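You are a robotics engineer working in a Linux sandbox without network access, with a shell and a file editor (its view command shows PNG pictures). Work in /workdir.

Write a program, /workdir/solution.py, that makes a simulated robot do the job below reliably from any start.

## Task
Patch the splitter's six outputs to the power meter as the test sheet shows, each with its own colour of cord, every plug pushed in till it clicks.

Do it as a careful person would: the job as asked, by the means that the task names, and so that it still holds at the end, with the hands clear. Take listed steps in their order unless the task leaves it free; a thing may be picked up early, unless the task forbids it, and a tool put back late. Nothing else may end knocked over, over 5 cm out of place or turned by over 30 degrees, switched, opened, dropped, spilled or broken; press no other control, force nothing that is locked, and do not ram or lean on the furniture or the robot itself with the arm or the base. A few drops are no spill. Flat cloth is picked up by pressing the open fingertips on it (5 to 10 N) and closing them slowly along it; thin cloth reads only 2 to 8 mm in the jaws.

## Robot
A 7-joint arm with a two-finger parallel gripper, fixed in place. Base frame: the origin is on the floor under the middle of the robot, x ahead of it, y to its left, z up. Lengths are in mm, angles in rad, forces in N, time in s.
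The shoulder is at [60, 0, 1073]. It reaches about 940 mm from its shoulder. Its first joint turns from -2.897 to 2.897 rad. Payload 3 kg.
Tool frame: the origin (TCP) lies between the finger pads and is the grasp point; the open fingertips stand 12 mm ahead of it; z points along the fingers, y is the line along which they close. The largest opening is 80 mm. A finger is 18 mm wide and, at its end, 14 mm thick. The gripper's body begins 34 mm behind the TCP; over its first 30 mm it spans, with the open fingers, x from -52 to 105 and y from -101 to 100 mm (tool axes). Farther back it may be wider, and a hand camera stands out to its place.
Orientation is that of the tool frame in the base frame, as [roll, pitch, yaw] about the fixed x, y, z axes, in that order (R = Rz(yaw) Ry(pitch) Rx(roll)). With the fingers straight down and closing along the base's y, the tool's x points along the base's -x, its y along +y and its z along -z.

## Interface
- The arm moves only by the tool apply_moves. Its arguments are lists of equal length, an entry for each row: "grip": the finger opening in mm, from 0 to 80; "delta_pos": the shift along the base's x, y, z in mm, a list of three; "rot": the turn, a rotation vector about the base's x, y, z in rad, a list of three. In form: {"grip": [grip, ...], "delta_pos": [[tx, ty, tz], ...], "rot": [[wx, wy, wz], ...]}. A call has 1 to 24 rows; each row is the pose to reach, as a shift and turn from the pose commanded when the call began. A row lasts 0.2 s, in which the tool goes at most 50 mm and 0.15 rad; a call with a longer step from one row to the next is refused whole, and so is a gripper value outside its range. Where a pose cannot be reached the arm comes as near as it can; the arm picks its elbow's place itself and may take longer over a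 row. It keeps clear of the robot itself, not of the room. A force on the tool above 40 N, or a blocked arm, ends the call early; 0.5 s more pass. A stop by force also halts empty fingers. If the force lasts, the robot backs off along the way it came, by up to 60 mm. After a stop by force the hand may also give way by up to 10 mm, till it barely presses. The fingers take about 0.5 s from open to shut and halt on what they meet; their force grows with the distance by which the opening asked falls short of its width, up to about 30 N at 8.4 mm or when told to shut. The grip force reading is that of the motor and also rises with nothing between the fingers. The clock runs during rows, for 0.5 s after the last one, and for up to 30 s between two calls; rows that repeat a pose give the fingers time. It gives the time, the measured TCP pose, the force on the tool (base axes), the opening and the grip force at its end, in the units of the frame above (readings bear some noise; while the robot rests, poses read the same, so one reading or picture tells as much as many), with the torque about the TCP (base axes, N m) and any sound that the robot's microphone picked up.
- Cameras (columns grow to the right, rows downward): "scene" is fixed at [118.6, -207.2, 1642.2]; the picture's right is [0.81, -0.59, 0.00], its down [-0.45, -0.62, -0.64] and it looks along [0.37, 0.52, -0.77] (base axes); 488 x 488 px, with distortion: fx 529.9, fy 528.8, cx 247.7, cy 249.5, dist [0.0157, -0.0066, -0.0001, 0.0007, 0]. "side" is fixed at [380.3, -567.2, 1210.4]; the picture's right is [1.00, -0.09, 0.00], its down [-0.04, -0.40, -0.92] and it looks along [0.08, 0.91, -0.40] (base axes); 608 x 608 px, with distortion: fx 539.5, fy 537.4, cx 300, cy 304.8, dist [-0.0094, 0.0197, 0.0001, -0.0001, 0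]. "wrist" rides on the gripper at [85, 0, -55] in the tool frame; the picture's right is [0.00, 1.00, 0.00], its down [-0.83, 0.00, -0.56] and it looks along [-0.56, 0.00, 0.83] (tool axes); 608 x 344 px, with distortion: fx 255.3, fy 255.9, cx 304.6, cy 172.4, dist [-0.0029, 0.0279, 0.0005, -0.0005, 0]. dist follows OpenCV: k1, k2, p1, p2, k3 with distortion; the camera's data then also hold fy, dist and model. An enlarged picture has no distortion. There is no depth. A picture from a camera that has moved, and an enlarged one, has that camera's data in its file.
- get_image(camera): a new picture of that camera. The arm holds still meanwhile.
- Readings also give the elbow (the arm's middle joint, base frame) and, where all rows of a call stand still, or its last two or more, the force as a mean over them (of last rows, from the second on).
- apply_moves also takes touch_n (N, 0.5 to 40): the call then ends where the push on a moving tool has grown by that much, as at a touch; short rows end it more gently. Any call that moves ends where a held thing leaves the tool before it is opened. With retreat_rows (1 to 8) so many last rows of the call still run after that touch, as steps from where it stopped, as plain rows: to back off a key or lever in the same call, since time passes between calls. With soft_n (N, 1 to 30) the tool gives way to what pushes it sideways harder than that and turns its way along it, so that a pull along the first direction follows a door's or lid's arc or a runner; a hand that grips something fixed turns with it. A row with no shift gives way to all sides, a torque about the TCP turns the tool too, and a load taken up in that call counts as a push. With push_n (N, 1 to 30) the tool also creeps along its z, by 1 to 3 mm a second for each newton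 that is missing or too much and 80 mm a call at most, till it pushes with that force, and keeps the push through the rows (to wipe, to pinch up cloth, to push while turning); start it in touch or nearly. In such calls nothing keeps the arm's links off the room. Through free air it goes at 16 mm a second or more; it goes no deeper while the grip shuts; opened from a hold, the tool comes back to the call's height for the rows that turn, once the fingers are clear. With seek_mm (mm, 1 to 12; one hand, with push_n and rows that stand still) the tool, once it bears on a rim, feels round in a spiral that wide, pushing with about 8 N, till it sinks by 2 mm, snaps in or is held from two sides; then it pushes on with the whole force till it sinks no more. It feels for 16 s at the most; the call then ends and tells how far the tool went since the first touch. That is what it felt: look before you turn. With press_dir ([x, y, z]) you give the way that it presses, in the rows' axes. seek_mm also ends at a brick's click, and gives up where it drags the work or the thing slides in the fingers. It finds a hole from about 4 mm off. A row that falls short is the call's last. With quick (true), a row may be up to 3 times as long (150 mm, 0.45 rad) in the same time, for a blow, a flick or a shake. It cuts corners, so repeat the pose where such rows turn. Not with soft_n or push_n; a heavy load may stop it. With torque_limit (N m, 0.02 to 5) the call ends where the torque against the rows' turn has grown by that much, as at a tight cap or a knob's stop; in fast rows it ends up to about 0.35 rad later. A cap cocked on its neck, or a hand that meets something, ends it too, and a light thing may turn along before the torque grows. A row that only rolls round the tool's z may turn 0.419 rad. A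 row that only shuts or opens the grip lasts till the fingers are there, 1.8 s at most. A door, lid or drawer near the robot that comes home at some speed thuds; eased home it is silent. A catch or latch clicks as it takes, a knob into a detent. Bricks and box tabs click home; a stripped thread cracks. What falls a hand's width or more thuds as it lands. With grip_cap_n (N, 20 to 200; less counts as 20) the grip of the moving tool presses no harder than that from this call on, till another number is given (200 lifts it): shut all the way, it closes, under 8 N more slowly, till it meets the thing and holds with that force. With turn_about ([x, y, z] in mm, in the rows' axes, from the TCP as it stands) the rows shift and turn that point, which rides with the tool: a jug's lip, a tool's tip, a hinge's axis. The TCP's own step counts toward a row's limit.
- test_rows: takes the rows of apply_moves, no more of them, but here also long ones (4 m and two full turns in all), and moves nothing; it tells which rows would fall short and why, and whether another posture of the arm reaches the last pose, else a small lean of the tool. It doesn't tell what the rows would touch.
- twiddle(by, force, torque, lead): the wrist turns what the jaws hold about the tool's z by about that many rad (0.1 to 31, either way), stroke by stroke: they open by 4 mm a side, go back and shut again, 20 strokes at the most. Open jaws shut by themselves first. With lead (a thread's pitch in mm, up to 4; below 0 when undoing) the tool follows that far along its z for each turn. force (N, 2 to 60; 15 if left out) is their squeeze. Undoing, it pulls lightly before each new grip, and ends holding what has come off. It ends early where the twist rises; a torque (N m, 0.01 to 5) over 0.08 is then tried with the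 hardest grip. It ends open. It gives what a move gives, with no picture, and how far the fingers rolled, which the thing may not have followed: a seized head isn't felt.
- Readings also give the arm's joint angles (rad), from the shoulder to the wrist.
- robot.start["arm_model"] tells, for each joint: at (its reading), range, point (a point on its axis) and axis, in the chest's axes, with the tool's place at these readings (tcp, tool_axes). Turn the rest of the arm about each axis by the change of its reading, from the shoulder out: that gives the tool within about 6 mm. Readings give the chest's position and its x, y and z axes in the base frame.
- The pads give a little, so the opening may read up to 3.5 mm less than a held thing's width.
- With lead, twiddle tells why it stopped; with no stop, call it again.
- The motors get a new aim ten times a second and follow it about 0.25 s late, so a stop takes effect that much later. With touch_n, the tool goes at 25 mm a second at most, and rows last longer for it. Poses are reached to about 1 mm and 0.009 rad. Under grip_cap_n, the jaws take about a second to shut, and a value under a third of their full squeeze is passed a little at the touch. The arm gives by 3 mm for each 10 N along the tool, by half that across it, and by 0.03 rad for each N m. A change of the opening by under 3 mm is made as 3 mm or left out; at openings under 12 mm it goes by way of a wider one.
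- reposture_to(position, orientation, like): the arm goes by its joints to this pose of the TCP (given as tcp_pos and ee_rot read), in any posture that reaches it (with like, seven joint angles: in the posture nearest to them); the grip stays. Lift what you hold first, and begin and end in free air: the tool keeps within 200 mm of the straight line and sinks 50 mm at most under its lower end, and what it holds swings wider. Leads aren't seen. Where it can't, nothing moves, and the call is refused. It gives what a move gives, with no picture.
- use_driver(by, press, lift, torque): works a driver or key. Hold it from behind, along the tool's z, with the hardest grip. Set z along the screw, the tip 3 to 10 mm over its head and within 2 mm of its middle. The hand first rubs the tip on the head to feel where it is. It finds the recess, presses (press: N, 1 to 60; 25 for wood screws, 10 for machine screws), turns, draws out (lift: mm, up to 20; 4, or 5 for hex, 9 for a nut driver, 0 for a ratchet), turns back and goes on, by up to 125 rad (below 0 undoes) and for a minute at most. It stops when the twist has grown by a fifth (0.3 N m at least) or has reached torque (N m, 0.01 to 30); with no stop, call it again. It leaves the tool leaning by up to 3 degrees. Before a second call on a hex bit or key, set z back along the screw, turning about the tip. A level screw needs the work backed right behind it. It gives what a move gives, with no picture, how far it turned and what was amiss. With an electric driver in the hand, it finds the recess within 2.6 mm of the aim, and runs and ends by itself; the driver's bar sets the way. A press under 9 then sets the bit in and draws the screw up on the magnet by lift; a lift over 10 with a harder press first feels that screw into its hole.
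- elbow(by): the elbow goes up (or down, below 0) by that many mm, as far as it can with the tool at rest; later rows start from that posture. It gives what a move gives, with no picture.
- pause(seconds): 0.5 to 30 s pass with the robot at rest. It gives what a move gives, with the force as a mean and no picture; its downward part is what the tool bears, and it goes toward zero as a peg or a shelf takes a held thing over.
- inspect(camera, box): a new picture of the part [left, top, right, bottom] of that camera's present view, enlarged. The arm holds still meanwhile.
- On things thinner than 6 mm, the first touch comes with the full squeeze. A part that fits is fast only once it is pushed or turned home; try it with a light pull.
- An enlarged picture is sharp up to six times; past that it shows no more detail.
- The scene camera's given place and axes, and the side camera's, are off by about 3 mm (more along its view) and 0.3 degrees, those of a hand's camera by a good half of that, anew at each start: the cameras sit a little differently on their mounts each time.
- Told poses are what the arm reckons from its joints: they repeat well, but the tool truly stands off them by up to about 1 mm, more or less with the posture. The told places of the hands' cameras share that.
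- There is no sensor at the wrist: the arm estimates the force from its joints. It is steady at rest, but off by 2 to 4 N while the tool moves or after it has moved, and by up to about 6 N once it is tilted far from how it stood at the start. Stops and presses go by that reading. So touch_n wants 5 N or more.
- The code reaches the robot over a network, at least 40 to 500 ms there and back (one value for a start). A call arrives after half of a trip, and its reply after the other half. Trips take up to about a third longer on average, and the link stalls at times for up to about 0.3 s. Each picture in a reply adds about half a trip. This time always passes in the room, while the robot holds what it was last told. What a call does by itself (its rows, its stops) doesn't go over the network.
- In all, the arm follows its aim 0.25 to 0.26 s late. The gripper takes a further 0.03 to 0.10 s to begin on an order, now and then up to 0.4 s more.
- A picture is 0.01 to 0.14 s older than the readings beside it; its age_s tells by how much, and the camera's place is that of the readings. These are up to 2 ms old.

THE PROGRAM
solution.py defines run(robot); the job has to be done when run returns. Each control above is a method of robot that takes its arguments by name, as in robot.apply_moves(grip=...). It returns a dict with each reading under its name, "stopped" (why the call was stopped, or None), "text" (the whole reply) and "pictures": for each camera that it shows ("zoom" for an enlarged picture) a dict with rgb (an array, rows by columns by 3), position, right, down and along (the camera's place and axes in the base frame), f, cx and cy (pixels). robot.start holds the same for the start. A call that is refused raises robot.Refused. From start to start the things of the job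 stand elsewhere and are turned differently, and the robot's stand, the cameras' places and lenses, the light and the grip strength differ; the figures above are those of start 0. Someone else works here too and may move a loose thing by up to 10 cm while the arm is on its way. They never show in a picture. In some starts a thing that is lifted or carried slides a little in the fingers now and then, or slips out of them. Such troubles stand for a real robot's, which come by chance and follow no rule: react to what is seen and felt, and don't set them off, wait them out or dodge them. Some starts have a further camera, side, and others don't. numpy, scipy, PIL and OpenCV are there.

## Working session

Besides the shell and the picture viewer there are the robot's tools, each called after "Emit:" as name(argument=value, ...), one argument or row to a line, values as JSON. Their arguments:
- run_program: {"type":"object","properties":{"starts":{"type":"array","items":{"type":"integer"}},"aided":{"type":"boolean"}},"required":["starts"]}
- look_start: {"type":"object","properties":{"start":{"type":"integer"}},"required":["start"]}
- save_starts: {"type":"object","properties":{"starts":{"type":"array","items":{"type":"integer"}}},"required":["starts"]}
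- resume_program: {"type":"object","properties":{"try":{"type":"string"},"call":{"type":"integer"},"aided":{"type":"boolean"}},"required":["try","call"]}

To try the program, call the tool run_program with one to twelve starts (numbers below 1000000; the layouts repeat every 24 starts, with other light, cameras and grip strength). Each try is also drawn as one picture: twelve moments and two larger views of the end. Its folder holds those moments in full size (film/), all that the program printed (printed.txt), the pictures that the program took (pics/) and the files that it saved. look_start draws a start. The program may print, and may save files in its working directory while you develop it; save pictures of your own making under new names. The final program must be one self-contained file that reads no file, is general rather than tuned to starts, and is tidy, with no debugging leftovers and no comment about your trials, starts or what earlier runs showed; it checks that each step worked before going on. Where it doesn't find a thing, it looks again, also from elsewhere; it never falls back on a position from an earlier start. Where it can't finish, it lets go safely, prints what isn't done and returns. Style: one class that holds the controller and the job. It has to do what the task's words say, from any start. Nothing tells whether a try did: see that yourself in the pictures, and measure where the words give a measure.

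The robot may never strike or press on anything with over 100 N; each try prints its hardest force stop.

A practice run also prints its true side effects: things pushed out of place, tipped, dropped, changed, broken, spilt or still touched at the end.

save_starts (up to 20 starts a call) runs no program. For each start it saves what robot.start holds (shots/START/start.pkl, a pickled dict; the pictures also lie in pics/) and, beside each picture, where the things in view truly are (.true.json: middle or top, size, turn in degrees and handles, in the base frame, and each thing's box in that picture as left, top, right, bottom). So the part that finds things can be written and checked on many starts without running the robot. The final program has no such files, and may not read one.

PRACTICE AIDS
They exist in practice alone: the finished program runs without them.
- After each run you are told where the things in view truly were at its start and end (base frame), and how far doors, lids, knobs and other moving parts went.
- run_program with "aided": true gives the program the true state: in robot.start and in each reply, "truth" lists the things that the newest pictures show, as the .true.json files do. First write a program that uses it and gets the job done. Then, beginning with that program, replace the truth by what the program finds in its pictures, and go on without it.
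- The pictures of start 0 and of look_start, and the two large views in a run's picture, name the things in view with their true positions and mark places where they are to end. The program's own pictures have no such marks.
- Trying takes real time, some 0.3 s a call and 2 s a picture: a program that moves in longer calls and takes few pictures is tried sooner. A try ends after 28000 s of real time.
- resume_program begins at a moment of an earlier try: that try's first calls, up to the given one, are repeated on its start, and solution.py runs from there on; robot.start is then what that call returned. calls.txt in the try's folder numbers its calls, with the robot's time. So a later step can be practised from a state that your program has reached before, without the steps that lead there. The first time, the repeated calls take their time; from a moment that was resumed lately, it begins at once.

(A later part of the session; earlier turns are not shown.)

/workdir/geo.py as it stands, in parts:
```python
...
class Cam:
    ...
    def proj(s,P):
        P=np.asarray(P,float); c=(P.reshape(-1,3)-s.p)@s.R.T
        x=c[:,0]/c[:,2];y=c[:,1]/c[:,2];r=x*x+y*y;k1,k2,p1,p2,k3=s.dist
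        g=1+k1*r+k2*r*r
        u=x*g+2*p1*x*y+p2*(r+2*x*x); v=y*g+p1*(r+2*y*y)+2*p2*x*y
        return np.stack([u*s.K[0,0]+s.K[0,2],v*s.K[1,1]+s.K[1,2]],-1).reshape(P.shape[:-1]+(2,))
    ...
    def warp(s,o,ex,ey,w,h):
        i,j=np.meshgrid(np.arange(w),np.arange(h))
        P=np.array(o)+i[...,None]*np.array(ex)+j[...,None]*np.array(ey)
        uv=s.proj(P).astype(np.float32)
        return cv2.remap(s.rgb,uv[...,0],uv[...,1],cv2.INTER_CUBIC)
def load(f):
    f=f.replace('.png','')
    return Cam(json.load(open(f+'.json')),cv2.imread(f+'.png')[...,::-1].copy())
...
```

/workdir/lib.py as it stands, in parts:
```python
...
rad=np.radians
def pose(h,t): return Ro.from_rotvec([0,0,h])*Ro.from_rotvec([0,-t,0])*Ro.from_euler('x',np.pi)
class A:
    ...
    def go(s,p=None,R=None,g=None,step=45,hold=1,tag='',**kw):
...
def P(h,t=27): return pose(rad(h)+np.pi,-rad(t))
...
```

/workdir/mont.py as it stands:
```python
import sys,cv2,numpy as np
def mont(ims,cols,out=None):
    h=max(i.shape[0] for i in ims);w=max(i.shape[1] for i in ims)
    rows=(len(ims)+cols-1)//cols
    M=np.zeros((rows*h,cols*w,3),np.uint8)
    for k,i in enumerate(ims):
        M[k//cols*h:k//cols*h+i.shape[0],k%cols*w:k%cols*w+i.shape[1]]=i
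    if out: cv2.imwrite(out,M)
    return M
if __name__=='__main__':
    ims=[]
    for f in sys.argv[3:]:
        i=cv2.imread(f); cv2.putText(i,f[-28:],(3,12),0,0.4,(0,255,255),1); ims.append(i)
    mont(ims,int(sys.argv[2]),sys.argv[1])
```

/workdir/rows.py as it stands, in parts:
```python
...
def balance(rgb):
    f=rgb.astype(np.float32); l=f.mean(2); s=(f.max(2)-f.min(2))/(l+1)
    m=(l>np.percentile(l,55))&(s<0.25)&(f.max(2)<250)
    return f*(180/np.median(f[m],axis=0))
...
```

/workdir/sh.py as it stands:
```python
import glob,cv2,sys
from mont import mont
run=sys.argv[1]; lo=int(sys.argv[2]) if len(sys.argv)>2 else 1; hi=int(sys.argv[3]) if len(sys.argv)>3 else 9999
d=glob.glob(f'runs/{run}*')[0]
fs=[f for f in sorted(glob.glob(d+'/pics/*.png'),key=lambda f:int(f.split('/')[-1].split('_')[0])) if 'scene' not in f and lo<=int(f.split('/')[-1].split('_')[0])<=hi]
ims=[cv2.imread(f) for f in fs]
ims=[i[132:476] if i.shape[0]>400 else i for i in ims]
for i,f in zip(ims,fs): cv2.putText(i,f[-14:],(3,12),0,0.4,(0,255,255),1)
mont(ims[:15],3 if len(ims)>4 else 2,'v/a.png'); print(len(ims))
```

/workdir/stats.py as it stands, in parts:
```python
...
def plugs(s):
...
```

Emit:
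run_program(
  starts=[0],
  aided=true,
)

```text
start 0: the program ran to its end; ended at 58 s after 32 calls; force stops 1, the hardest at 40 N; side effects: none; picture: runs/019_start0/film.png
truly, at the start (base frame, mm): blue patch cord middle [435.0, 427.0, 742.0]; blue plug middle [436.0, 725.0, 744.0], turned 0.0 degrees; blue plug middle [437.0, 129.0, 744.0], turned -180.0 degrees; orange patch cord middle [374.0, 309.0, 742.0]; orange plug middle [352.0, 603.0, 744.0], turned 2.0 degrees; orange plug middle [388.0, 18.0, 744.0], turned -173.0 degrees; green patch cord middle [562.0, 391.0, 742.0]; green plug middle [592.0, 688.0, 744.0], turned -6.0 degrees; green plug middle [533.0, 94.0, 744.0], turned 174.0 degrees; brown patch cord middle [445.0, 264.0, 743.0]; brown plug middle [331.0, 525.0, 746.0], turned 45.0 degrees; brown plug middle [477.0, -28.0, 744.0], turned -176.0 degrees; red patch cord middle [586.0, 235.0, 742.0]; red plug middle [592.0, 533.0, 744.0], turned -1.0 degrees; red plug middle [581.0, -63.0, 744.0], turned 179.0 degrees; yellow patch cord middle [346.0, 433.0, 742.0]
truly, at the end (base frame, mm): blue patch cord middle [435.0, 427.0, 742.0]; blue plug middle [436.0, 725.0, 744.0], turned 0.0 degrees; blue plug middle [437.0, 129.0, 744.0], turned -180.0 degrees; orange patch cord middle [374.0, 309.0, 742.0]; orange plug middle [352.0, 603.0, 744.0], turned 2.0 degrees; orange plug middle [388.0, 18.0, 744.0], turned -173.0 degrees; green patch cord middle [562.0, 391.0, 742.0]; green plug middle [592.0, 688.0, 744.0], turned -6.0 degrees; green plug middle [533.0, 94.0, 744.0], turned 174.0 degrees; brown patch cord middle [445.0, 264.0, 743.0]; brown plug middle [331.0, 525.0, 746.0], turned 45.0 degrees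; brown plug middle [477.0, -28.0, 744.0], turned -176.0 degrees; red patch cord middle [586.0, 235.0, 742.0]; red plug middle [592.0, 533.0, 744.0], turned -1.0 degrees; red plug middle [581.0, -63.0, 744.0], turned 179.0 degrees; yellow patch cord middle [346.0, 433.0, 742.0]
ners': [[437.0, 152.0, 744.0], [436.0, 702.0, 744.0], [436.0, 702.0, 744.0], [437.0, 152.0, 744.0]], 'top_z': 744.0}, {'name': 'blue plug', 'centre': [436.0, 725.0, 744.0], 'size': [9.0, 8.0, 50.0], 'yaw': 0.0, 'tilt': 90, 'foot_top_z': [740.0, 748.0]}, {'name': 'blue plug', 'centre': [437.0, 129.0, 744.0], 'size': [9.0, 8.0, 50.0], 'yaw': -180.0, 'tilt': 90, 'foot_top_z': [740.0, 748.0]}, {'name': 'orange patch cord', 'centre': [374.0, 309.0, 742.0], 'corners': [[385.0, 41.0, 744.0], [353.0, 580.0, 744.0], [353.0, 580.0, 744.0], [385.0, 41.0, 744.0]], 'top_z': 744.0}, {'name': 'orange plug', 'centre': [352.0, 603.0, 744.0], 'size': [9.0, 8.0, 50.0], 'yaw': 2.0, 'tilt': 90, 'foot_top_z': [740.0, 748.0]}, {'name': 'orange plug', 'centre': [388.0, 18.0, 744.0], 'size': [9.0, 8.0, 50.0], 'yaw': -173.0, 'tilt': 90, 'foot_top_z': [740.0, 748.0]}, {'name': 'green patch cord', 'centre': [562.0, 391.0, 742.0], 'corners': [[590.0, 664.0, 744.0], [590.0, 664.0, 744.0], [535.0, 117.0, 744.0], [535.0, 117.0, 744.0]], 'top_z': 744.0}, {'name': 'green plug', 'centre': [592.0, 688.0, 744.0], 'size': [9.0, 8.0, 50.0], 'yaw': -6.0, 'tilt': 90, 'foot_top_z': [740.0, 748.0]}, {'name': 'green plug', 'centre': [533.0, 94.0, 744.0], 'size': [9.0, 8.0, 50.0], 'yaw': 174.0, 'tilt': 90, 'foot_top_z': [740.0, 748.0]}, {'name': 'brown patch cord', 'centre': [445.0, 264.0, 743.0], 'corners': [[475.0, -5.0, 744.0], [347.0, 508.0, 747.0], [347.0, 508.0, 747.0], [475.0, -5.0, 744.0]], 'top_z': 747.0}, {'name': 'brown plug', 'centre':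 [331.0, 525.0, 746.0], 'size': [9.0, 8.0, 50.0], 'yaw': 45.0, 'tilt': 88, 'foot_top_z': [740.0, 753.0]}, {'name': 'brown plug', 'centre': [477.0, -28.0, 744.0], 'size': [9.0, 8.0, 50.0], 'yaw': -176.0, 'tilt': 90, 'foot_top_z': [740.0, 748.0]}, {'name': 'red patch cord', 'centre': [586.0, 235.0, 742.0], 'corners': [[581.0, -40.0, 744.0], [592.0, 510.0, 744.0], [592.0, 510.0, 744.0], [581.0, -40.0, 744.0]], 'top_z': 744.0}, {'name': 'red plug', 'centre': [592.0, 533.0, 744.0], 'size': [9.0, 8.0, 50.0], 'yaw': -1.0, 'tilt': 90, 'foot_top_z': [740.0, 748.0]}, {'name': 'red plug', 'centre': [581.0, -63.0, 744.0], 'size': [9.0, 8.0, 50.0], 'yaw': 179.0, 'tilt': 90, 'foot_top_z': [740.0, 748.0]}, {'name': 'yellow patch cord', 'centre': [346.0, 433.0, 742.0], 'corners': [[393.0, 165.0, 744.0], [306.0, 704.0, 744.0], [306.0, 704.0, 744.0], [393.0, 165.0, 744.0]], 'top_z': 745.0}]}
([0.59, 0.152, 0.15, 2.037, 0.227, 1.223, 0.634], [419.9, 379.9, 999.4], 58.2, 56.2)
```

```bash
cd /workdir && python3 sh.py 019
```

```text
2
```

View /workdir/v/a.png

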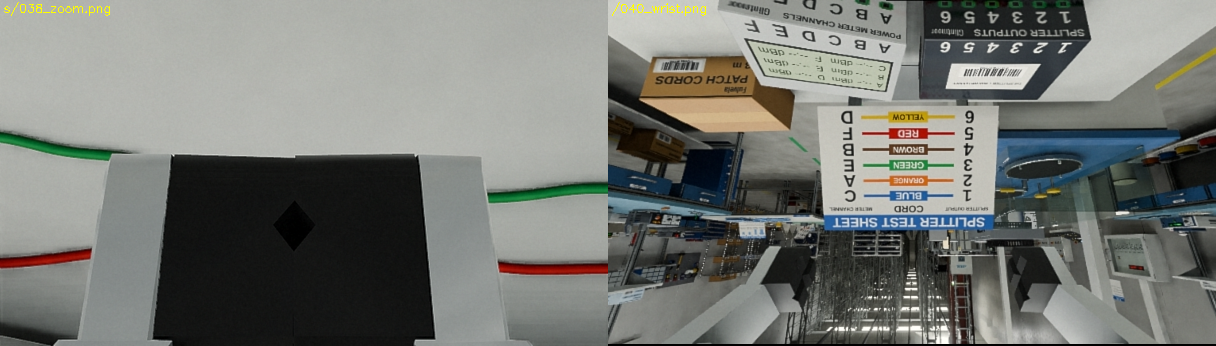

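```bash
cd /workdir && cut -c1-520 runs/019_start0/printed.txt | sed "s/'truth.*//" | head -5; grep -n -i "stop" runs/019_start0/calls.txt | head -12; sed -n 1,12p runs/019_start0/calls.txt
```

```text
[(-40, 16.1, True), (30, -0.4, True), (60, -0.4, True), (80, -1.4, True), (92, -2.5, True), (98, -6.3, True), (103, -19.8, False)]
{'stopped': None, 'text': 'would fall short: row 1, 2 (row 1: the arm is stretched; short by 236.0 mm and 0.0 rad; no clear posture reaches the last pose from here)', 'would fall short': 'row 1, 2 (row 1: the arm is stretched; short by 236.0 mm and 0.0 rad; no clear posture reaches the last pose from here)', 
{'stopped': None, 'text': 'every row is in reach', 'every row is in reach': '', 
{'stopped': None, 'text': 'every row is in reach', 'every row is in reach': '', 
([0.59, 0.152, 0.15, 2.037, 0.227, 1.223, 0.634], [419.9, 379.9, 999.4], 58.2, 56.2)
1 2.8 s apply_moves
2 2.9 s test_rows
3 3.0 s test_rows
4 3.0 s test_rows
5 5.5 s apply_moves
6 7.9 s apply_moves
7 10.0 s apply_moves
8 11.0 s apply_moves
9 12.1 s apply_moves
10 16.1 s apply_moves
11 17.0 s apply_moves
12 18.1 s apply_moves
```

```bash
cd /workdir && sed -n 13,34p runs/019_start0/calls.txt | tr '\n' ';'; ls runs/019_start0 runs/019_start0/film
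```

```text
13 22.0 s apply_moves;14 22.9 s apply_moves;15 23.9 s apply_moves;16 28.0 s apply_moves;17 29.0 s apply_moves;18 29.9 s apply_moves;19 34.0 s apply_moves;20 34.9 s apply_moves;21 35.9 s apply_moves;22 40.4 s apply_moves;23 41.4 s apply_moves;24 42.4 s apply_moves;25 47.8 s apply_moves;26 48.9 s apply_moves;27 50.4 s apply_moves;28 53.4 s apply_moves;29 53.4 s inspect;30 56.2 s apply_moves;31 56.2 s get_image;32 58.2 s reposture_to;runs/019_start0:
calls.txt
film
film.png
pics
printed.txt
solution.py

runs/019_start0/film:
00_0s.png
01_6s.png
02_11s.png
03_16s.png
04_22s.png
05_28s.png
06_28s.png
07_34s.png
08_40s.png
09_48s.png
10_53s.png
11_58s.png
```

View /workdir/runs/019_start0/film.png

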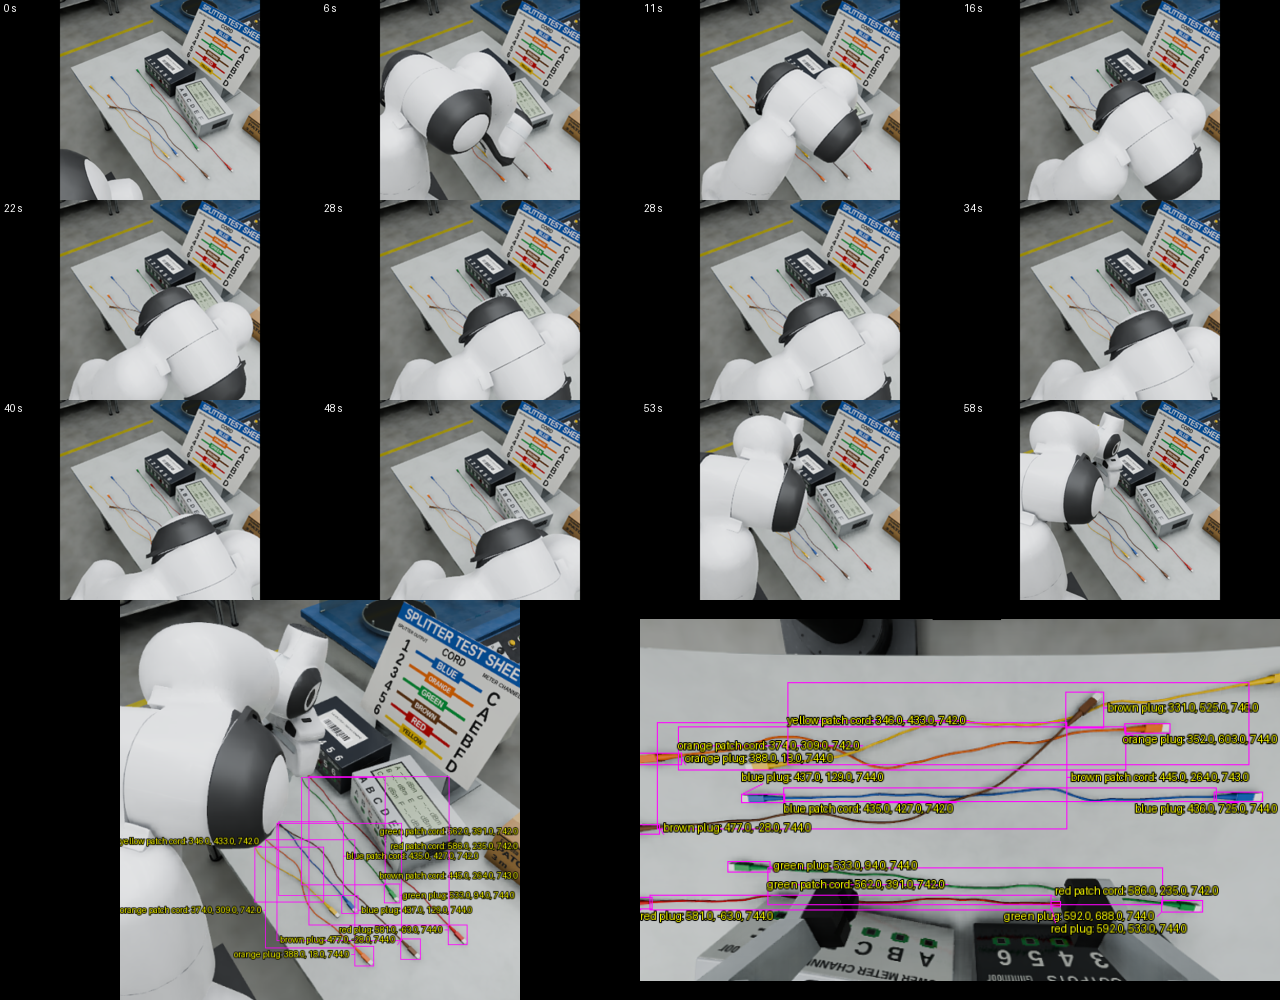

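```bash
cd /workdir && cat > exp.py <<'E'
def run(robot):
    a=A(robot); a.g=0
    a.go([480,300,950],P(-12.7))
    h=rad(-12.7); n=np.array([np.cos(h),np.sin(h),0]); l=np.array([-n[1],n[0],0]); C=np.array([602.2,244.6,793.])
    a.go(C-n*60+Z*60-l*160)
    for y in (-40,30):
        a.go(C-n*30-l*(130+y)); a.go(C+n*20-l*(130+y),touch_n=5,step=2.2)
        a.go(C-n*30-l*(130+y))
    a.go(a.p+Z*120)
    a.go([420,380,1000],P(0,-20))
    a.go([400,380,1170],P(0,40),g=80)
E
cat lib.py exp.py > solution.py
```

```text
(no output)
```

Emit:
run_program(
  starts=[0],
  aided=true,
)

```text
start 0: the program ran to its end; ended at 24 s after 11 calls; force stops 0; side effects: none; picture: runs/020_start0/film.png
truly, at the start (base frame, mm): blue patch cord middle [435.0, 427.0, 742.0]; blue plug middle [436.0, 725.0, 744.0], turned 0.0 degrees; blue plug middle [437.0, 129.0, 744.0], turned -180.0 degrees; orange patch cord middle [374.0, 309.0, 742.0]; orange plug middle [352.0, 603.0, 744.0], turned 2.0 degrees; orange plug middle [388.0, 18.0, 744.0], turned -173.0 degrees; green patch cord middle [562.0, 391.0, 742.0]; green plug middle [592.0, 688.0, 744.0], turned -6.0 degrees; green plug middle [533.0, 94.0, 744.0], turned 174.0 degrees; brown patch cord middle [445.0, 264.0, 743.0]; brown plug middle [331.0, 525.0, 746.0], turned 45.0 degrees; brown plug middle [477.0, -28.0, 744.0], turned -176.0 degrees; red patch cord middle [586.0, 235.0, 742.0]; red plug middle [592.0, 533.0, 744.0], turned -1.0 degrees; red plug middle [581.0, -63.0, 744.0], turned 179.0 degrees; yellow patch cord middle [346.0, 433.0, 742.0]
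truly, at the end (base frame, mm): blue patch cord middle [435.0, 427.0, 742.0]; blue plug middle [436.0, 725.0, 744.0], turned 0.0 degrees; blue plug middle [437.0, 129.0, 744.0], turned -180.0 degrees; orange patch cord middle [374.0, 309.0, 742.0]; orange plug middle [352.0, 603.0, 744.0], turned 2.0 degrees; orange plug middle [388.0, 18.0, 744.0], turned -173.0 degrees; green patch cord middle [562.0, 391.0, 742.0]; green plug middle [592.0, 688.0, 744.0], turned -6.0 degrees; green plug middle [533.0, 94.0, 744.0], turned 174.0 degrees; brown patch cord middle [445.0, 264.0, 743.0]; brown plug middle [331.0, 525.0, 746.0], turned 45.0 degrees; brown plug middle [477.0, -28.0, 744.0], turned -176.0 degrees; red patch cord middle [586.0, 235.0, 742.0]; red plug middle [592.0, 533.0, 744.0], turned -1.0 degrees; red plug middle [581.0, -63.0, 744.0], turned 179.0 degrees; yellow patch cord middle [346.0, 433.0, 742.0]
 2.8 [480.0, 299.5, 949.7] err [ 0.  -0.5 -0.3] 0.3 F [0.6, -1.8, 0.3] g 0.0 23.7  [ 0.6  0.   0.   2.5 -0.8  0.5  1.6] []
 5.3 [508.7, 102.9, 853.2] err [0.21 1.19 0.2 ] 0.5 F [-0.9, -1.0, 0.8] g 0.0 23.7  [ 0.4  0.2 -0.3  2.5 -1.7  0.1  2. ] []
 7.7 [553.0, 162.5, 793.3] err [-0.15 -0.9   0.3 ] 0.0 F [-1.9, -1.9, 2.4] g 0.0 23.1  [-0.2  0.5  0.4  2.3 -1.8  0.4  2.1] []
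 10.0 [568.0, 159.2, 793.8] err [-33.92   6.8    0.8 ] 0.1 F [-2.7, -3.4, 5.9] g 0.0 23.3 stopped in row 9: the force on [-0.2  0.5  0.4  2.3 -1.7  0.4  2. ] []
 11.0 [553.4, 163.8, 791.9] err [ 0.25  0.4  -1.1 ] 0.1 F [-0.7, -2.0, 3.2] g 0.0 22.7  [-0.2  0.5  0.5  2.3 -1.8  0.4  2.1] []
 12.2 [537.4, 94.8, 793.6] err [-0.36 -0.31  0.6 ] 0.1 F [-1.0, -0.6, 1.5] g 0.0 23.2  [-0.6  0.5  0.6  2.4 -2.   0.4  2.1] []
 16.1 [567.2, 88.6, 792.8] err [-19.34   4.48  -0.2 ] 0.1 F [-1.6, -1.7, 3.5] g 0.0 23.1 stopped in row 16: the force o [-0.5  0.5  0.6  2.3 -1.9  0.4  2. ] []
 17.0 [537.8, 95.0, 792.8] err [ 0.04 -0.11 -0.2 ] 0.1 F [-0.9, -1.7, 2.2] g 0.0 23.3  [-0.5  0.5  0.6  2.4 -2.   0.4  2.1] []
 18.4 [537.9, 94.7, 913.5] err [ 0.1 -0.3  0.7] 0.2 F [0.0, -2.1, 1.5] g 0.0 23.1  [-0.6  0.1  0.7  2.6 -1.2  0.2  1.5] []
 20.9 [419.5, 380.0, 999.5] err [-0.5  0.  -0.5] 0.3 F [0.9, -0.7, 1.4] g 0.0 23.2  [-0.2  0.2  0.9  2.   0.1  1.2  0.8] []
 23.6 [400.0, 380.5, 1170.4] err [0.  0.5 0.4] 0.4 F [0.1, -2.6, 2.3] g 80.0 0.1  [-0.  -0.6  0.9  2.4 -0.1  0.7  0.9] []
```

```bash
cd /workdir && cat > col.py <<'E'
from stats import *
from rows import balance
S={}
for s in range(23):
    for f in glob.glob(f'runs/01[23]_start{s}/pics/00[4-6]_*.png'):
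        c=load(f); c.rgb=balance(c.rgb)
        for name,p,h in plugs(s):
            d=np.array([np.cos(h),np.sin(h),0]);l=np.array([-d[1],d[0],0]); uv=c.proj(p+d*7)
            if not(15<uv[0]<593 and 15<uv[1]<230): continue
            w=c.warp(p-d*40-l*25,d,l,80,50); ch=w.max(2)-w.min(2); b=cv2.blur(ch,(12,5)); b[:19]=0;b[32:]=0;b[:,:40]=0;b[:,55:]=0
            y,x=np.unravel_index(b.argmax(),b.shape); m=w[y-2:y+3,x-6:x+7].reshape(-1,3).mean(0); bg=np.percentile(w.mean(2),70); m=m/bg
            hue=np.degrees(np.arctan2(0.866*(m[1]-m[2]),m[0]-(m[1]+m[2])/2))
            S.setdefault(name,[]).append([hue,m.max()-m.min(),(m.max()-m.min())/(m.max()+.15),m.max(),(m.max()-m.min())/(1-m.min())])
for k,v in S.items():
    v=np.array(v); print(k,len(v)); print('   ',*[np.percentile(v[:,i],[0,3,50,97,100]).round(2) for i in range(5)])
E
python3 col.py
```

```text
blue 67
    [-150.29 -149.6  -145.26 -141.91 -141.69] [0.37 0.38 0.52 0.78 0.82] [0.36 0.37 0.55 0.75 0.78] [0.68 0.73 0.86 0.96 0.99] [0.57 0.64 0.8  0.95 0.97]
orange 45
    [19.06 20.37 23.51 27.58 27.9 ] [0.61 0.63 0.88 1.12 1.14] [0.5  0.52 0.68 0.86 0.87] [0.96 1.05 1.12 1.17 1.17] [0.94 1.08 1.16 1.22 1.23]
brown 60
    [16.03 19.99 23.93 28.03 31.4 ] [0.26 0.26 0.34 0.45 0.5 ] [0.29 0.3  0.46 0.59 0.62] [0.42 0.48 0.62 0.75 0.77] [0.32 0.34 0.48 0.59 0.6 ]
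red 67
    [0.79 1.17 4.51 7.32 8.24] [0.54 0.57 0.74 1.02 1.03] [0.49 0.51 0.67 0.85 0.85] [0.76 0.81 1.   1.09 1.12] [0.73 0.76 1.   1.12 1.17]
green 62
    [121.59 126.05 132.88 139.61 143.69] [0.26 0.28 0.42 0.6  0.62] [0.26 0.31 0.47 0.7  0.74] [0.59 0.6  0.76 0.86 0.88] [0.46 0.49 0.63 0.75 0.77]
yellow 42
    [40.83 41.49 44.23 46.79 47.64] [0.48 0.5  0.67 0.95 1.03] [0.39 0.41 0.54 0.72 0.78] [1.01 1.02 1.11 1.17 1.18] [1.01 1.04 1.17 1.27 1.36]
```

Create /workdir/main.py:
```python
"""Patch the splitter's six outputs to the power meter as the test sheet shows.

Everything is seen with the wrist camera. The hand's attitude is a heading (the way the fingers
lean, with the camera trailing) and a lean from the vertical. Units are mm, rad and N.
"""
from types import SimpleNamespace

import cv2
import numpy as np
from scipy.ndimage import map_coordinates
from scipy.optimize import linear_sum_assignment, minimize
from scipy.spatial.transform import Rotation

UP = np.array([0.0, 0.0, 1.0])


class Patcher:
    # The splitter and the meter.
    BOX_WIDTH, BOX_DEPTH, BOX_HEIGHT = 260.0, 170.0, 111.0
    PITCH, SOCKET_HEIGHT, SOCKET_DEPTH = 38.0, 42.0, 7.7
    PROUD_LIMIT = 15.0      # how far a box may stand ahead of its neighbour before the hand meets it
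    NUDGE_LIMIT = 42.0      # how far a box's middle may be moved to make room

    # The cords: hue in degrees, its tolerance, and the chroma of a plug against the table.
    COLOURS = {'red': (3, 8, 0.70), 'orange': (23, 8, 0.80), 'brown': (24, 10, 0.33),
               'yellow': (44, 9, 0.62), 'green': (133, 25, 0.40), 'blue': (215, 25, 0.50)}
    PLUG_HALF_LENGTH, PLUG_AXIS = 25.0, 4.0
    CORD_SPAN = 520.0

    # The hand and the arm.
    LEAN = np.radians(27)   # the camera clears the table and the hand clears a box's upper edge
    CAMERA = np.array([85.0, 0.0, -55.0])
    CAMERA_PITCH = np.radians(34)
    PAD_EDGE = np.array([9.0, 0.0, 12.0])
    OPENING = 20.0
    OVER_CORDS = 3.7        # fingertips this far above the table pass over a cord
    TRAVEL_HEIGHT, CARRY_HEIGHT = 140.0, 90.0
    STIFFNESS = 2.4
    SHOULDER = np.array([60.0, 0.0, 1073.0])
    WRIST_REACH = 700.0

    def __init__(self, robot):
        self.robot = robot
        self.note(robot.start)
        self.grip = 80.0
        self.gains = None           # white balance
        self.mount = np.zeros(3)    # error of the camera's place, in the tool frame
        self.table = None
        self.boxes = []             # the splitter, then the meter
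        self.sheet = {}             # colour -> (splitter socket, meter socket)
        self.loose = []             # plugs last seen lying on the table
        self.plugged = set()        # (colour, index of the box)
        self.area = None            # outline of the table that is known to bear things
        self.hull = self.hand_points()

    # ------------------------------------------------------------------ geometry

    @staticmethod
    def ahead(heading):
        return np.stack([np.cos(heading), np.sin(heading), np.zeros_like(heading)], -1)

    @staticmethod
    def right(heading):
        return np.stack([np.sin(heading), -np.cos(heading), np.zeros_like(heading)], -1)

    @staticmethod
    def wrap(angle, low=-np.pi):
        return (angle - low) % (2 * np.pi) + low

    @staticmethod
    def attitude(heading, lean):
        return Rotation.from_euler('xyz', [np.pi, lean, heading + np.pi])

    @staticmethod
    def tip_drop(lean):
        """How far the fingers' lowest edge lies below the TCP."""
        return 12 * np.cos(lean) + 9 * abs(np.sin(lean))

    def azimuth(self, point):
        return np.arctan2(point[1] - self.SHOULDER[1], point[0] - self.SHOULDER[0])

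    def radius(self, point):
        return np.linalg.norm((point - self.SHOULDER)[:2])

    def at_height(self, point, height):
        return np.array([point[0], point[1], self.table + height])

    def socket(self, box, index):
        return box.centre + self.right(box.heading) * self.PITCH * (index - 2.5)

    def work_heading(self):
        return np.arctan2(*sum(self.ahead(box.heading) for box in self.boxes)[1::-1])

    def work_point(self, back, across):
        """A point of the table, that far in front of the boxes and to the right of their middle."""
        heading = self.work_heading()
        middle = (self.boxes[0].centre + self.boxes[1].centre) / 2
        return self.at_height(middle - self.ahead(heading) * back + self.right(heading) * across, 0)

    @staticmethod
    def hand_points():
        """Points on the outline of the fingers, the hand, its camera and the wrist (tool frame)."""
        points = [(x, y, z) for x in (-9, 9) for y, z in ((-24, 12), (24, 12), (-36, -30), (36, -30))]
        for y in np.linspace(-101, 101, 15):
            taper = 7 if abs(y) > 95 else 0
            points += [(side * (x - taper), y, z) for side in (-1, 1)
                       for x, z in ((18, -34), (28, -60), (31, -100))]
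        points += [(x, y, z) for y in (-15, 15) for x, z in ((-52, -43), (-52, -83), (89, -34), (106, -59))]
        for angle in np.linspace(0, 2 * np.pi, 12, endpoint=False):
            points += [(r * np.cos(angle), r * np.sin(angle), z) for r, z in ((48, -115), (100, -190))]
        return np.array(points, float)

    def box_gap(self, points):
        """Level distance of points from the boxes; the strip beside the boxes counts as taken too."""
        gaps = []
        for box, outward in zip(self.boxes, (-1, 1)):
            offset = points - box.centre
            front = -offset @ self.ahead(box.heading)
            across = offset @ self.right(box.heading) * outward
            beside = np.abs(across) - self.BOX_WIDTH / 2
            gaps.append(np.where(beside > 0, np.hypot(beside, np.maximum(front, 0)), front))
            gaps.append(np.where(across > 0, front + 35, np.inf))
        return np.min(gaps, axis=0)

    def clearance(self, pos, heading, lean):
        """The least distance between the boxes and the hand in that pose."""
        points = pos + self.attitude(heading, lean).apply(self.hull)
        low = points[points[:, 2] < self.table + self.BOX_HEIGHT + 3]
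        return self.box_gap(low).min() if len(low) else np.inf

    def in_reach(self, pos, heading, lean):
        """Whether the wrist can stand where that pose needs it."""
        axis = self.attitude(heading, lean).apply(UP)
        flange = pos - 207 * axis - self.SHOULDER
        wrist = np.hypot(flange @ axis, np.linalg.norm(np.cross(flange, axis)) - 88)
        turn = self.wrap(heading - self.azimuth(pos), np.radians(-125))
        return wrist < self.WRIST_REACH and self.radius(pos) > 220 and turn < np.radians(170)

    # ------------------------------------------------------------------ moving

    def note(self, reply):
        self.reply = reply
        self.pos = np.array(reply['tcp_pos'], float)
        self.rot = Rotation.from_euler('xyz', reply['ee_rot'])
        self.force = np.array(reply['force'], float)
        _, left, along = self.rot.as_matrix().T
        self.heading = np.arctan2(-left[0], left[1])
        self.lean = np.arctan2(along @ self.ahead(self.heading), -along[2])

    def rows(self, shifts, turns=None, **options):
        shifts = np.array(shifts, float)
        turns = np.zeros_like(shifts) if turns is None else np.array(turns)
        self.note(self.robot.apply_moves(grip=[self.grip] * len(shifts), delta_pos=shifts.tolist(),
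                                         rot=turns.tolist(), **options))

    def turn_between(self, start, start_heading, end, end_heading):
        """The change of heading between two poses, the way round that the wrist allows."""
        low = np.radians(-160)
        swing = self.wrap(self.azimuth(end) - self.azimuth(start))
        return (swing + self.wrap(end_heading - self.azimuth(end), low)
                - self.wrap(start_heading - self.azimuth(start), low))

    def move(self, pos, heading=None, lean=None, step=45.0, **options):
        """Go in a straight line; tells whether the hand got there."""
        heading = self.heading if heading is None else heading
        lean = self.lean if lean is None else lean
        start, start_heading, start_lean = self.pos, self.heading, self.lean
        turn = self.turn_between(start, start_heading, pos, heading)
        count = int(max(np.linalg.norm(pos - start) / step, np.hypot(turn, lean - start_lean) / 0.13)) + 1
        shares = np.append(np.arange(1, count + 1) / count, 1)
        for part in np.array_split(shares, (len(shares) + 19) // 20):
            places = start + np.outer(part, pos - start)
            turns = [(self.attitude(start_heading + share * turn, start_lean + share * (lean - start_lean))
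                      * self.rot.inv()).as_rotvec() for share in part]
            aim = Rotation.from_rotvec(turns[-1]) * self.rot
            self.rows(places - self.pos, turns, **options)
            if (self.reply['stopped'] or np.linalg.norm(places[-1] - self.pos) > 4
                    or (aim * self.rot.inv()).magnitude() > 0.02):
                return False
        return True

    def settle(self, pos, heading, lean, tolerance=0.6):
        """Go there and work off what is left of the error."""
        for _ in range(4):
            if not self.move(pos, heading, lean, step=25) and self.reply['stopped']:
                return False
            if np.abs(pos - self.pos).max() <= tolerance:
                break
        return np.linalg.norm(pos - self.pos) < 2.5

    def drag(self, pos, heading=None, lean=None):
        """Move with a cord in tow; gives up if it pulls back or the plug is lost."""
        heading = self.heading if heading is None else heading
        lean = self.lean if lean is None else lean
        rest = self.force
        for _ in range(3):
            if self.move(pos, heading, lean, step=20, touch_n=8):
                return True
            if not self.reply['stopped'] or 'force' not in self.reply['stopped']:
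                return False
            if np.linalg.norm(self.force - rest) > 6:
                return False
        return False

    def set_grip(self, opening):
        self.grip = opening
        self.rows(np.zeros((4, 3)))
        return self.reply['grip_width']

    def rise(self):
        """Go straight up till the hand is above the boxes."""
        if self.table is not None and self.pos[2] < self.table + self.TRAVEL_HEIGHT - 5:
            self.move(self.at_height(self.pos, self.TRAVEL_HEIGHT))

    def reposture(self, heading):
        """Unwind the arm above the middle of the work, ready for that heading."""
        self.rise()
        home = self.work_point(200, 0) + UP * 280
        home[:2] = self.SHOULDER[:2] + 430 * self.ahead(self.azimuth(home))[:2]
        self.move(home)
        turn = self.wrap(heading - self.azimuth(home), np.radians(-160))
        like = [self.azimuth(home) - 0.4 * turn, 0.3, 0.4 * turn, 2.2, 0.0, 0.7, -0.85 * turn]
        try:
            self.note(self.robot.reposture_to(position=home.tolist(), like=like, orientation=self.attitude(
                heading, np.radians(10)).as_euler('xyz').tolist()))
        except self.robot.Refused:
            pass

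    def travel(self, pos, heading, lean):
        """Take the empty hand to a pose above the boxes."""
        self.rise()
        if self.move(pos, heading, lean) or self.move(pos, heading, lean):
            return True
        if len(self.boxes) < 2:
            return False
        self.reposture(heading)
        return self.move(pos, heading, lean)

    def can_follow(self, poses):
        """Whether the arm gets through these poses (position, heading, lean) from its posture."""
        pos, heading, lean = self.pos, self.heading, self.lean
        shifts, turns = [], []
        for end, end_heading, end_lean in poses:
            turn = self.turn_between(pos, heading, end, end_heading)
            for share in (0.5, 1.0):
                shifts.append((pos + share * (end - pos) - self.pos).tolist())
                turns.append((self.attitude(heading + share * turn, lean + share * (end_lean - lean))
                              * self.rot.inv()).as_rotvec().tolist())
            pos, heading, lean = end, end_heading, end_lean
        answer = self.robot.test_rows(grip=[self.grip] * len(shifts), delta_pos=shifts, rot=turns)
        return 'would fall short' not in answer

    def come_over(self, pos, heading, lean, then=()):
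        """Stand above a pose, in a posture that reaches it and the poses after it."""
        above = self.at_height(pos, self.TRAVEL_HEIGHT)
        path = [(pos, heading, lean), *then]
        if self.travel(above, heading, lean) and self.can_follow(path):
            return True
        self.reposture(heading)
        return self.move(above, heading, lean) and self.can_follow(path)

    def lower(self, pos, heading, lean, lift=0.0):
        """Bring the fingertips down on the table, or to that far above it; returns their height."""
        floor = self.tip_drop(lean)
        self.move(self.at_height(pos, floor + 16), heading, lean, step=30)
        self.settle(self.at_height(pos, floor + 11), heading, lean, 0.8)
        if lift:
            self.move(self.at_height(pos, floor + lift), heading, lean, step=2, touch_n=6)
        else:
            self.move(self.at_height(pos, floor - 5), heading, lean, step=2, touch_n=5)
        return self.pos[2] - floor - self.table

    # ------------------------------------------------------------------ pictures

    def picture(self, box=None):
        """A white-balanced picture of the wrist camera, or of a part of its view, with its geometry."""
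        if box is None:
            data = self.robot.get_image(camera='wrist')['pictures']['wrist']
        else:
            data = self.robot.inspect(camera='wrist', box=[int(edge) for edge in box])['pictures']['zoom']
        return self.develop(data)

    def develop(self, data):
        rgb = np.asarray(data['rgb'], np.float32)
        grey = rgb.mean(2)
        plain = (grey >= np.percentile(grey, 55)) & (np.ptp(rgb, axis=2) < 0.25 * grey) & (rgb.max(2) < 250)
        white = np.median(rgb[plain], axis=0) if plain.any() else np.full(3, grey.max())
        gains = white.mean() / white if self.gains is None else self.gains
        u, _, v = np.linalg.svd(np.array([data['right'], data['down'], data['along']], float))
        return SimpleNamespace(
            rgb=rgb * np.float32(gains * 180 / white.mean()), gains=gains, axes=u @ v,
            eye=np.array(data['position'], float) + self.rot.apply(self.mount),
            matrix=np.array([[data['f'], 0, data['cx']], [0, data.get('fy', data['f']), data['cy']], [0, 0, 1.0]]),
            dist=np.array(data.get('dist', np.zeros(5)), float))

    @staticmethod
    def project(view, points):
        local = (points - view.eye) @ view.axes.T
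        depth = np.maximum(local[..., 2], 1.0)
        x, y = local[..., 0] / depth, local[..., 1] / depth
        k1, k2, p1, p2, _ = view.dist
        square = np.minimum(x * x + y * y, 2.5)
        scale = 1 + k1 * square + k2 * square ** 2
        u = x * scale + 2 * p1 * x * y + p2 * (square + 2 * x * x)
        v = y * scale + 2 * p2 * x * y + p1 * (square + 2 * y * y)
        return np.stack([u, v], -1) * np.diag(view.matrix)[:2] + view.matrix[:2, 2]

    @staticmethod
    def rays(view, pixels):
        flat = cv2.undistortPoints(np.array(pixels, float).reshape(-1, 1, 2), view.matrix, view.dist)[:, 0]
        return np.c_[flat, np.ones(len(flat))] @ view.axes

    @staticmethod
    def sample(image, pixels):
        return map_coordinates(image, [pixels[..., 1], pixels[..., 0]], order=1)

    def rectify(self, view, image, origin, across, down, size):
        """Resample an image of the view on a plane grid of size (columns, rows)."""
        columns, rows = np.meshgrid(np.arange(size[0]), np.arange(size[1]))
        pixels = self.project(view, origin + columns[..., None] * across + rows[..., None] * down)
        return cv2.remap(image, pixels.astype(np.float32), None, cv2.INTER_LINEAR)

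    def aim_at(self, point, height, heading):
        """Put the camera that far above a point, or as near as it gets, and take a picture."""
        reach = np.clip(self.radius(point) - 20, 270, 650)
        eye = self.SHOULDER + self.ahead(self.azimuth(point)) * reach
        eye[2] = point[2] + height
        lean = np.arctan2((point - eye) @ self.ahead(heading), height) - self.CAMERA_PITCH + np.radians(6)
        lean = max(lean, np.radians(-30))
        self.grip = 80.0
        self.travel(eye - self.attitude(heading, lean).apply(self.CAMERA), heading, lean)
        return self.picture()

    def calibrate_mount(self):
        """Find how the camera sits on its mount from where it sees the shut fingertips."""
        self.set_grip(0.0)
        view = self.picture([254, 215, 356, 285])
        edge = self.pos + self.rot.apply(self.PAD_EDGE)
        across, along = self.rot.apply([0, 0.1, 0]), self.rot.apply([0, 0, -0.1])
        grey = self.rectify(view, view.rgb.mean(2), edge - 150 * across - 80 * along, across, along, (301, 201))
        grey = cv2.GaussianBlur(grey, (0, 0), 2)
        dark = np.median(grey[140:190, 110:190])
        pads = grey < dark + 0.35 * (np.median(grey[:20]) - dark)
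        pads = cv2.morphologyEx(pads.astype(np.uint8), cv2.MORPH_OPEN, np.ones((25, 25), np.uint8))
        labels = cv2.connectedComponents(pads)[1]
        pads = labels == labels[185, 150]
        row = np.median(pads[:, 115:186].argmax(0))
        band = pads[int(row) + 10:int(row) + 50]
        column = np.median(band.argmax(1) + 300 - band[:, ::-1].argmax(1)) / 2
        sight = (self.PAD_EDGE - self.CAMERA) / np.linalg.norm(self.PAD_EDGE - self.CAMERA)
        error = -np.array([0, (column - 150) / 10, -(row - 80) / 10])
        error -= sight * (error @ sight)
        print('pads', np.round([column, row, np.median(band.sum(1))], 1), 'mount', error.round(2))
        if np.linalg.norm(error) < 5 and 120 < np.median(band.sum(1)) < 200:
            self.mount = error

    # ------------------------------------------------------------------ the boxes

    @staticmethod
    def greenness(view):
        red, green, blue = view.rgb.transpose(2, 0, 1)
        return np.clip(green - np.maximum(red, blue), -3, 40)

    def fit_row(self, view, centre, heading, free_height=False):
        """Fit the six green socket frames to a picture, beginning at a guess."""
        across, up = (grid.ravel() for grid in np.meshgrid(np.arange(-14.5, 15), np.arange(-10.5, 11)))
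        frame = ((abs(across) < 11) & (abs(up) < 5)) | ((abs(across) < 8) & (abs(up) < 7.5))
        frame &= (abs(across) > 5.5) | (abs(up) > 5)
        weights = np.tile(frame / frame.sum() - ~frame / (~frame).sum(), 6) / 6
        across = (across + self.PITCH * (np.arange(6)[:, None] - 2.5)).ravel()
        up = np.tile(up, 6)
        green = self.greenness(view)
        guess = np.array([centre[0], centre[1], 100 * heading, centre[2]])[:4 if free_height else 3]
        scale = view.matrix[0, 0] / np.linalg.norm(centre - view.eye)

        def place(values):
            return np.array([values[0], values[1], values[3] if free_height else centre[2]])

        def misfit(values):
            points = place(values) + np.outer(across, self.right(values[2] / 100)) + np.outer(up, UP)
            return -weights @ self.sample(image, self.project(view, points))

        for blur in (3.0, 0.6):
            image = cv2.GaussianBlur(green, (0, 0), max(blur * scale, 0.6))
            simplex = np.vstack([guess, guess + np.eye(len(guess)) * blur * 1.5])
            result = minimize(misfit, guess, method='Nelder-Mead',
                              options={'initial_simplex': simplex, 'xatol': 0.03, 'fatol': 0.003})
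            guess = result.x
        box = SimpleNamespace(centre=place(guess), heading=guess[2] / 100, score=-result.fun)
        between = np.array([self.socket(box, index + 0.5) for index in range(5)])
        box.light = np.median(self.sample(view.rgb.mean(2), self.project(view, between)))
        return box

    def find_rows(self, view):
        """Rows of six sockets in a picture; their pitch gives their distance."""
        green = self.greenness(view)
        spots = cv2.GaussianBlur(green, (0, 0), 2.5) - cv2.GaussianBlur(green, (0, 0), 6)
        rows, columns = np.nonzero(spots == cv2.dilate(spots, np.ones((7, 7), np.uint8)))
        strongest = np.argsort(-spots[rows, columns])[:150]
        rays = self.rays(view, np.c_[columns, rows][strongest])
        rays = rays[rays[:, 2] < -0.2]
        rays /= -rays[:, 2:]
        first, last = (index.ravel() for index in np.indices((len(rays), len(rays))))
        span = rays[last] - rays[first]
        drop = 5 * self.PITCH / np.maximum(np.linalg.norm(span, axis=1), 1e-6)
        heading = np.arctan2(span[:, 0], -span[:, 1])
        centre = view.eye + (rays[first] + rays[last]) / 2 * drop[:, None]
        facing = np.sum((centre - view.eye) * self.ahead(heading), 1)
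        keep = (drop > 120) & (drop < 650) & (facing > 0.25 * drop)
        if self.table is not None:
            keep &= abs(centre[:, 2] - self.table - self.SOCKET_HEIGHT) < 0.12 * drop
        centre, heading = centre[keep], heading[keep]
        stations = self.PITCH * np.arange(-3, 3.1, 0.5)[:, None] + np.outer(np.arange(13) % 2, [-6, 0, 6])
        points = centre[:, None, None] + stations[None, :, :, None] * self.right(heading)[:, None, None]
        level = self.sample(cv2.GaussianBlur(green, (0, 0), 1.2), self.project(view, points)).mean(2)
        contrast = np.sqrt(np.maximum(level[:, 1::2] - np.maximum(level[:, :-1:2], level[:, 2::2]), 0))
        score = contrast.mean(1) + np.sort(contrast, 1)[:, 1]
        found = []
        for index in np.argsort(-score)[:12]:
            if score[index] > 3.5 and all(self.rows_apart(view, centre[index], box.centre) for box in found):
                found.append(self.fit_row(view, centre[index], heading[index], free_height=True))
        return [box for box in found if box.score > 3]

    @staticmethod
    def rows_apart(view, one, other):
        """Whether two row centres lie on clearly different lines of sight."""
        one, other = one - view.eye, other - view.eye
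        return np.linalg.norm(np.cross(one, other)) / np.linalg.norm(one) > 130

    def face_view(self, box):
        """A close picture of a box's front."""
        self.grip = 80.0
        self.travel(box.centre - self.ahead(box.heading) * 85 + UP * 100, box.heading, np.radians(15))
        return self.picture()

    def measure_box(self, guess, free_height=False):
        """Measure a box from close by; None if its sockets are not there."""
        view = self.face_view(guess)
        guesses = [guess, *self.find_rows(view)]
        if not free_height:
            guesses = [SimpleNamespace(centre=np.append(box.centre[:2], guess.centre[2]), heading=box.heading)
                       for box in guesses]
        fits = [self.fit_row(view, box.centre, box.heading, free_height) for box in guesses
                if np.linalg.norm(box.centre - guess.centre) < 150]
        box = max(fits, key=lambda fit: fit.score)
        box.view = view
        return box if box.score > 7 else None

    def locate_boxes(self):
        """Look round from above for the two boxes, beginning where the scene camera points."""
        scene = self.robot.start['pictures']['scene']
        drop = scene['position'][2] - (self.SHOULDER[2] - 300)
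        middle = self.azimuth(np.array(scene['position']) - np.array(scene['along']) * drop / scene['along'][2])
        found = []
        for offset, reach in ((0, 400), (0.35, 330), (-0.35, 330), (0, 500), (0.9, 400), (-0.9, 400)):
            start, swing = self.azimuth(self.pos), self.wrap(middle + offset - self.azimuth(self.pos))
            for share in np.linspace(0, 1, int(abs(swing) / 0.7) + 2)[1:]:
                azimuth = start + share * swing
                self.move(self.SHOULDER + self.ahead(azimuth) * reach + UP * 50, azimuth, 0.0)
            view = self.picture()
            if self.gains is None:
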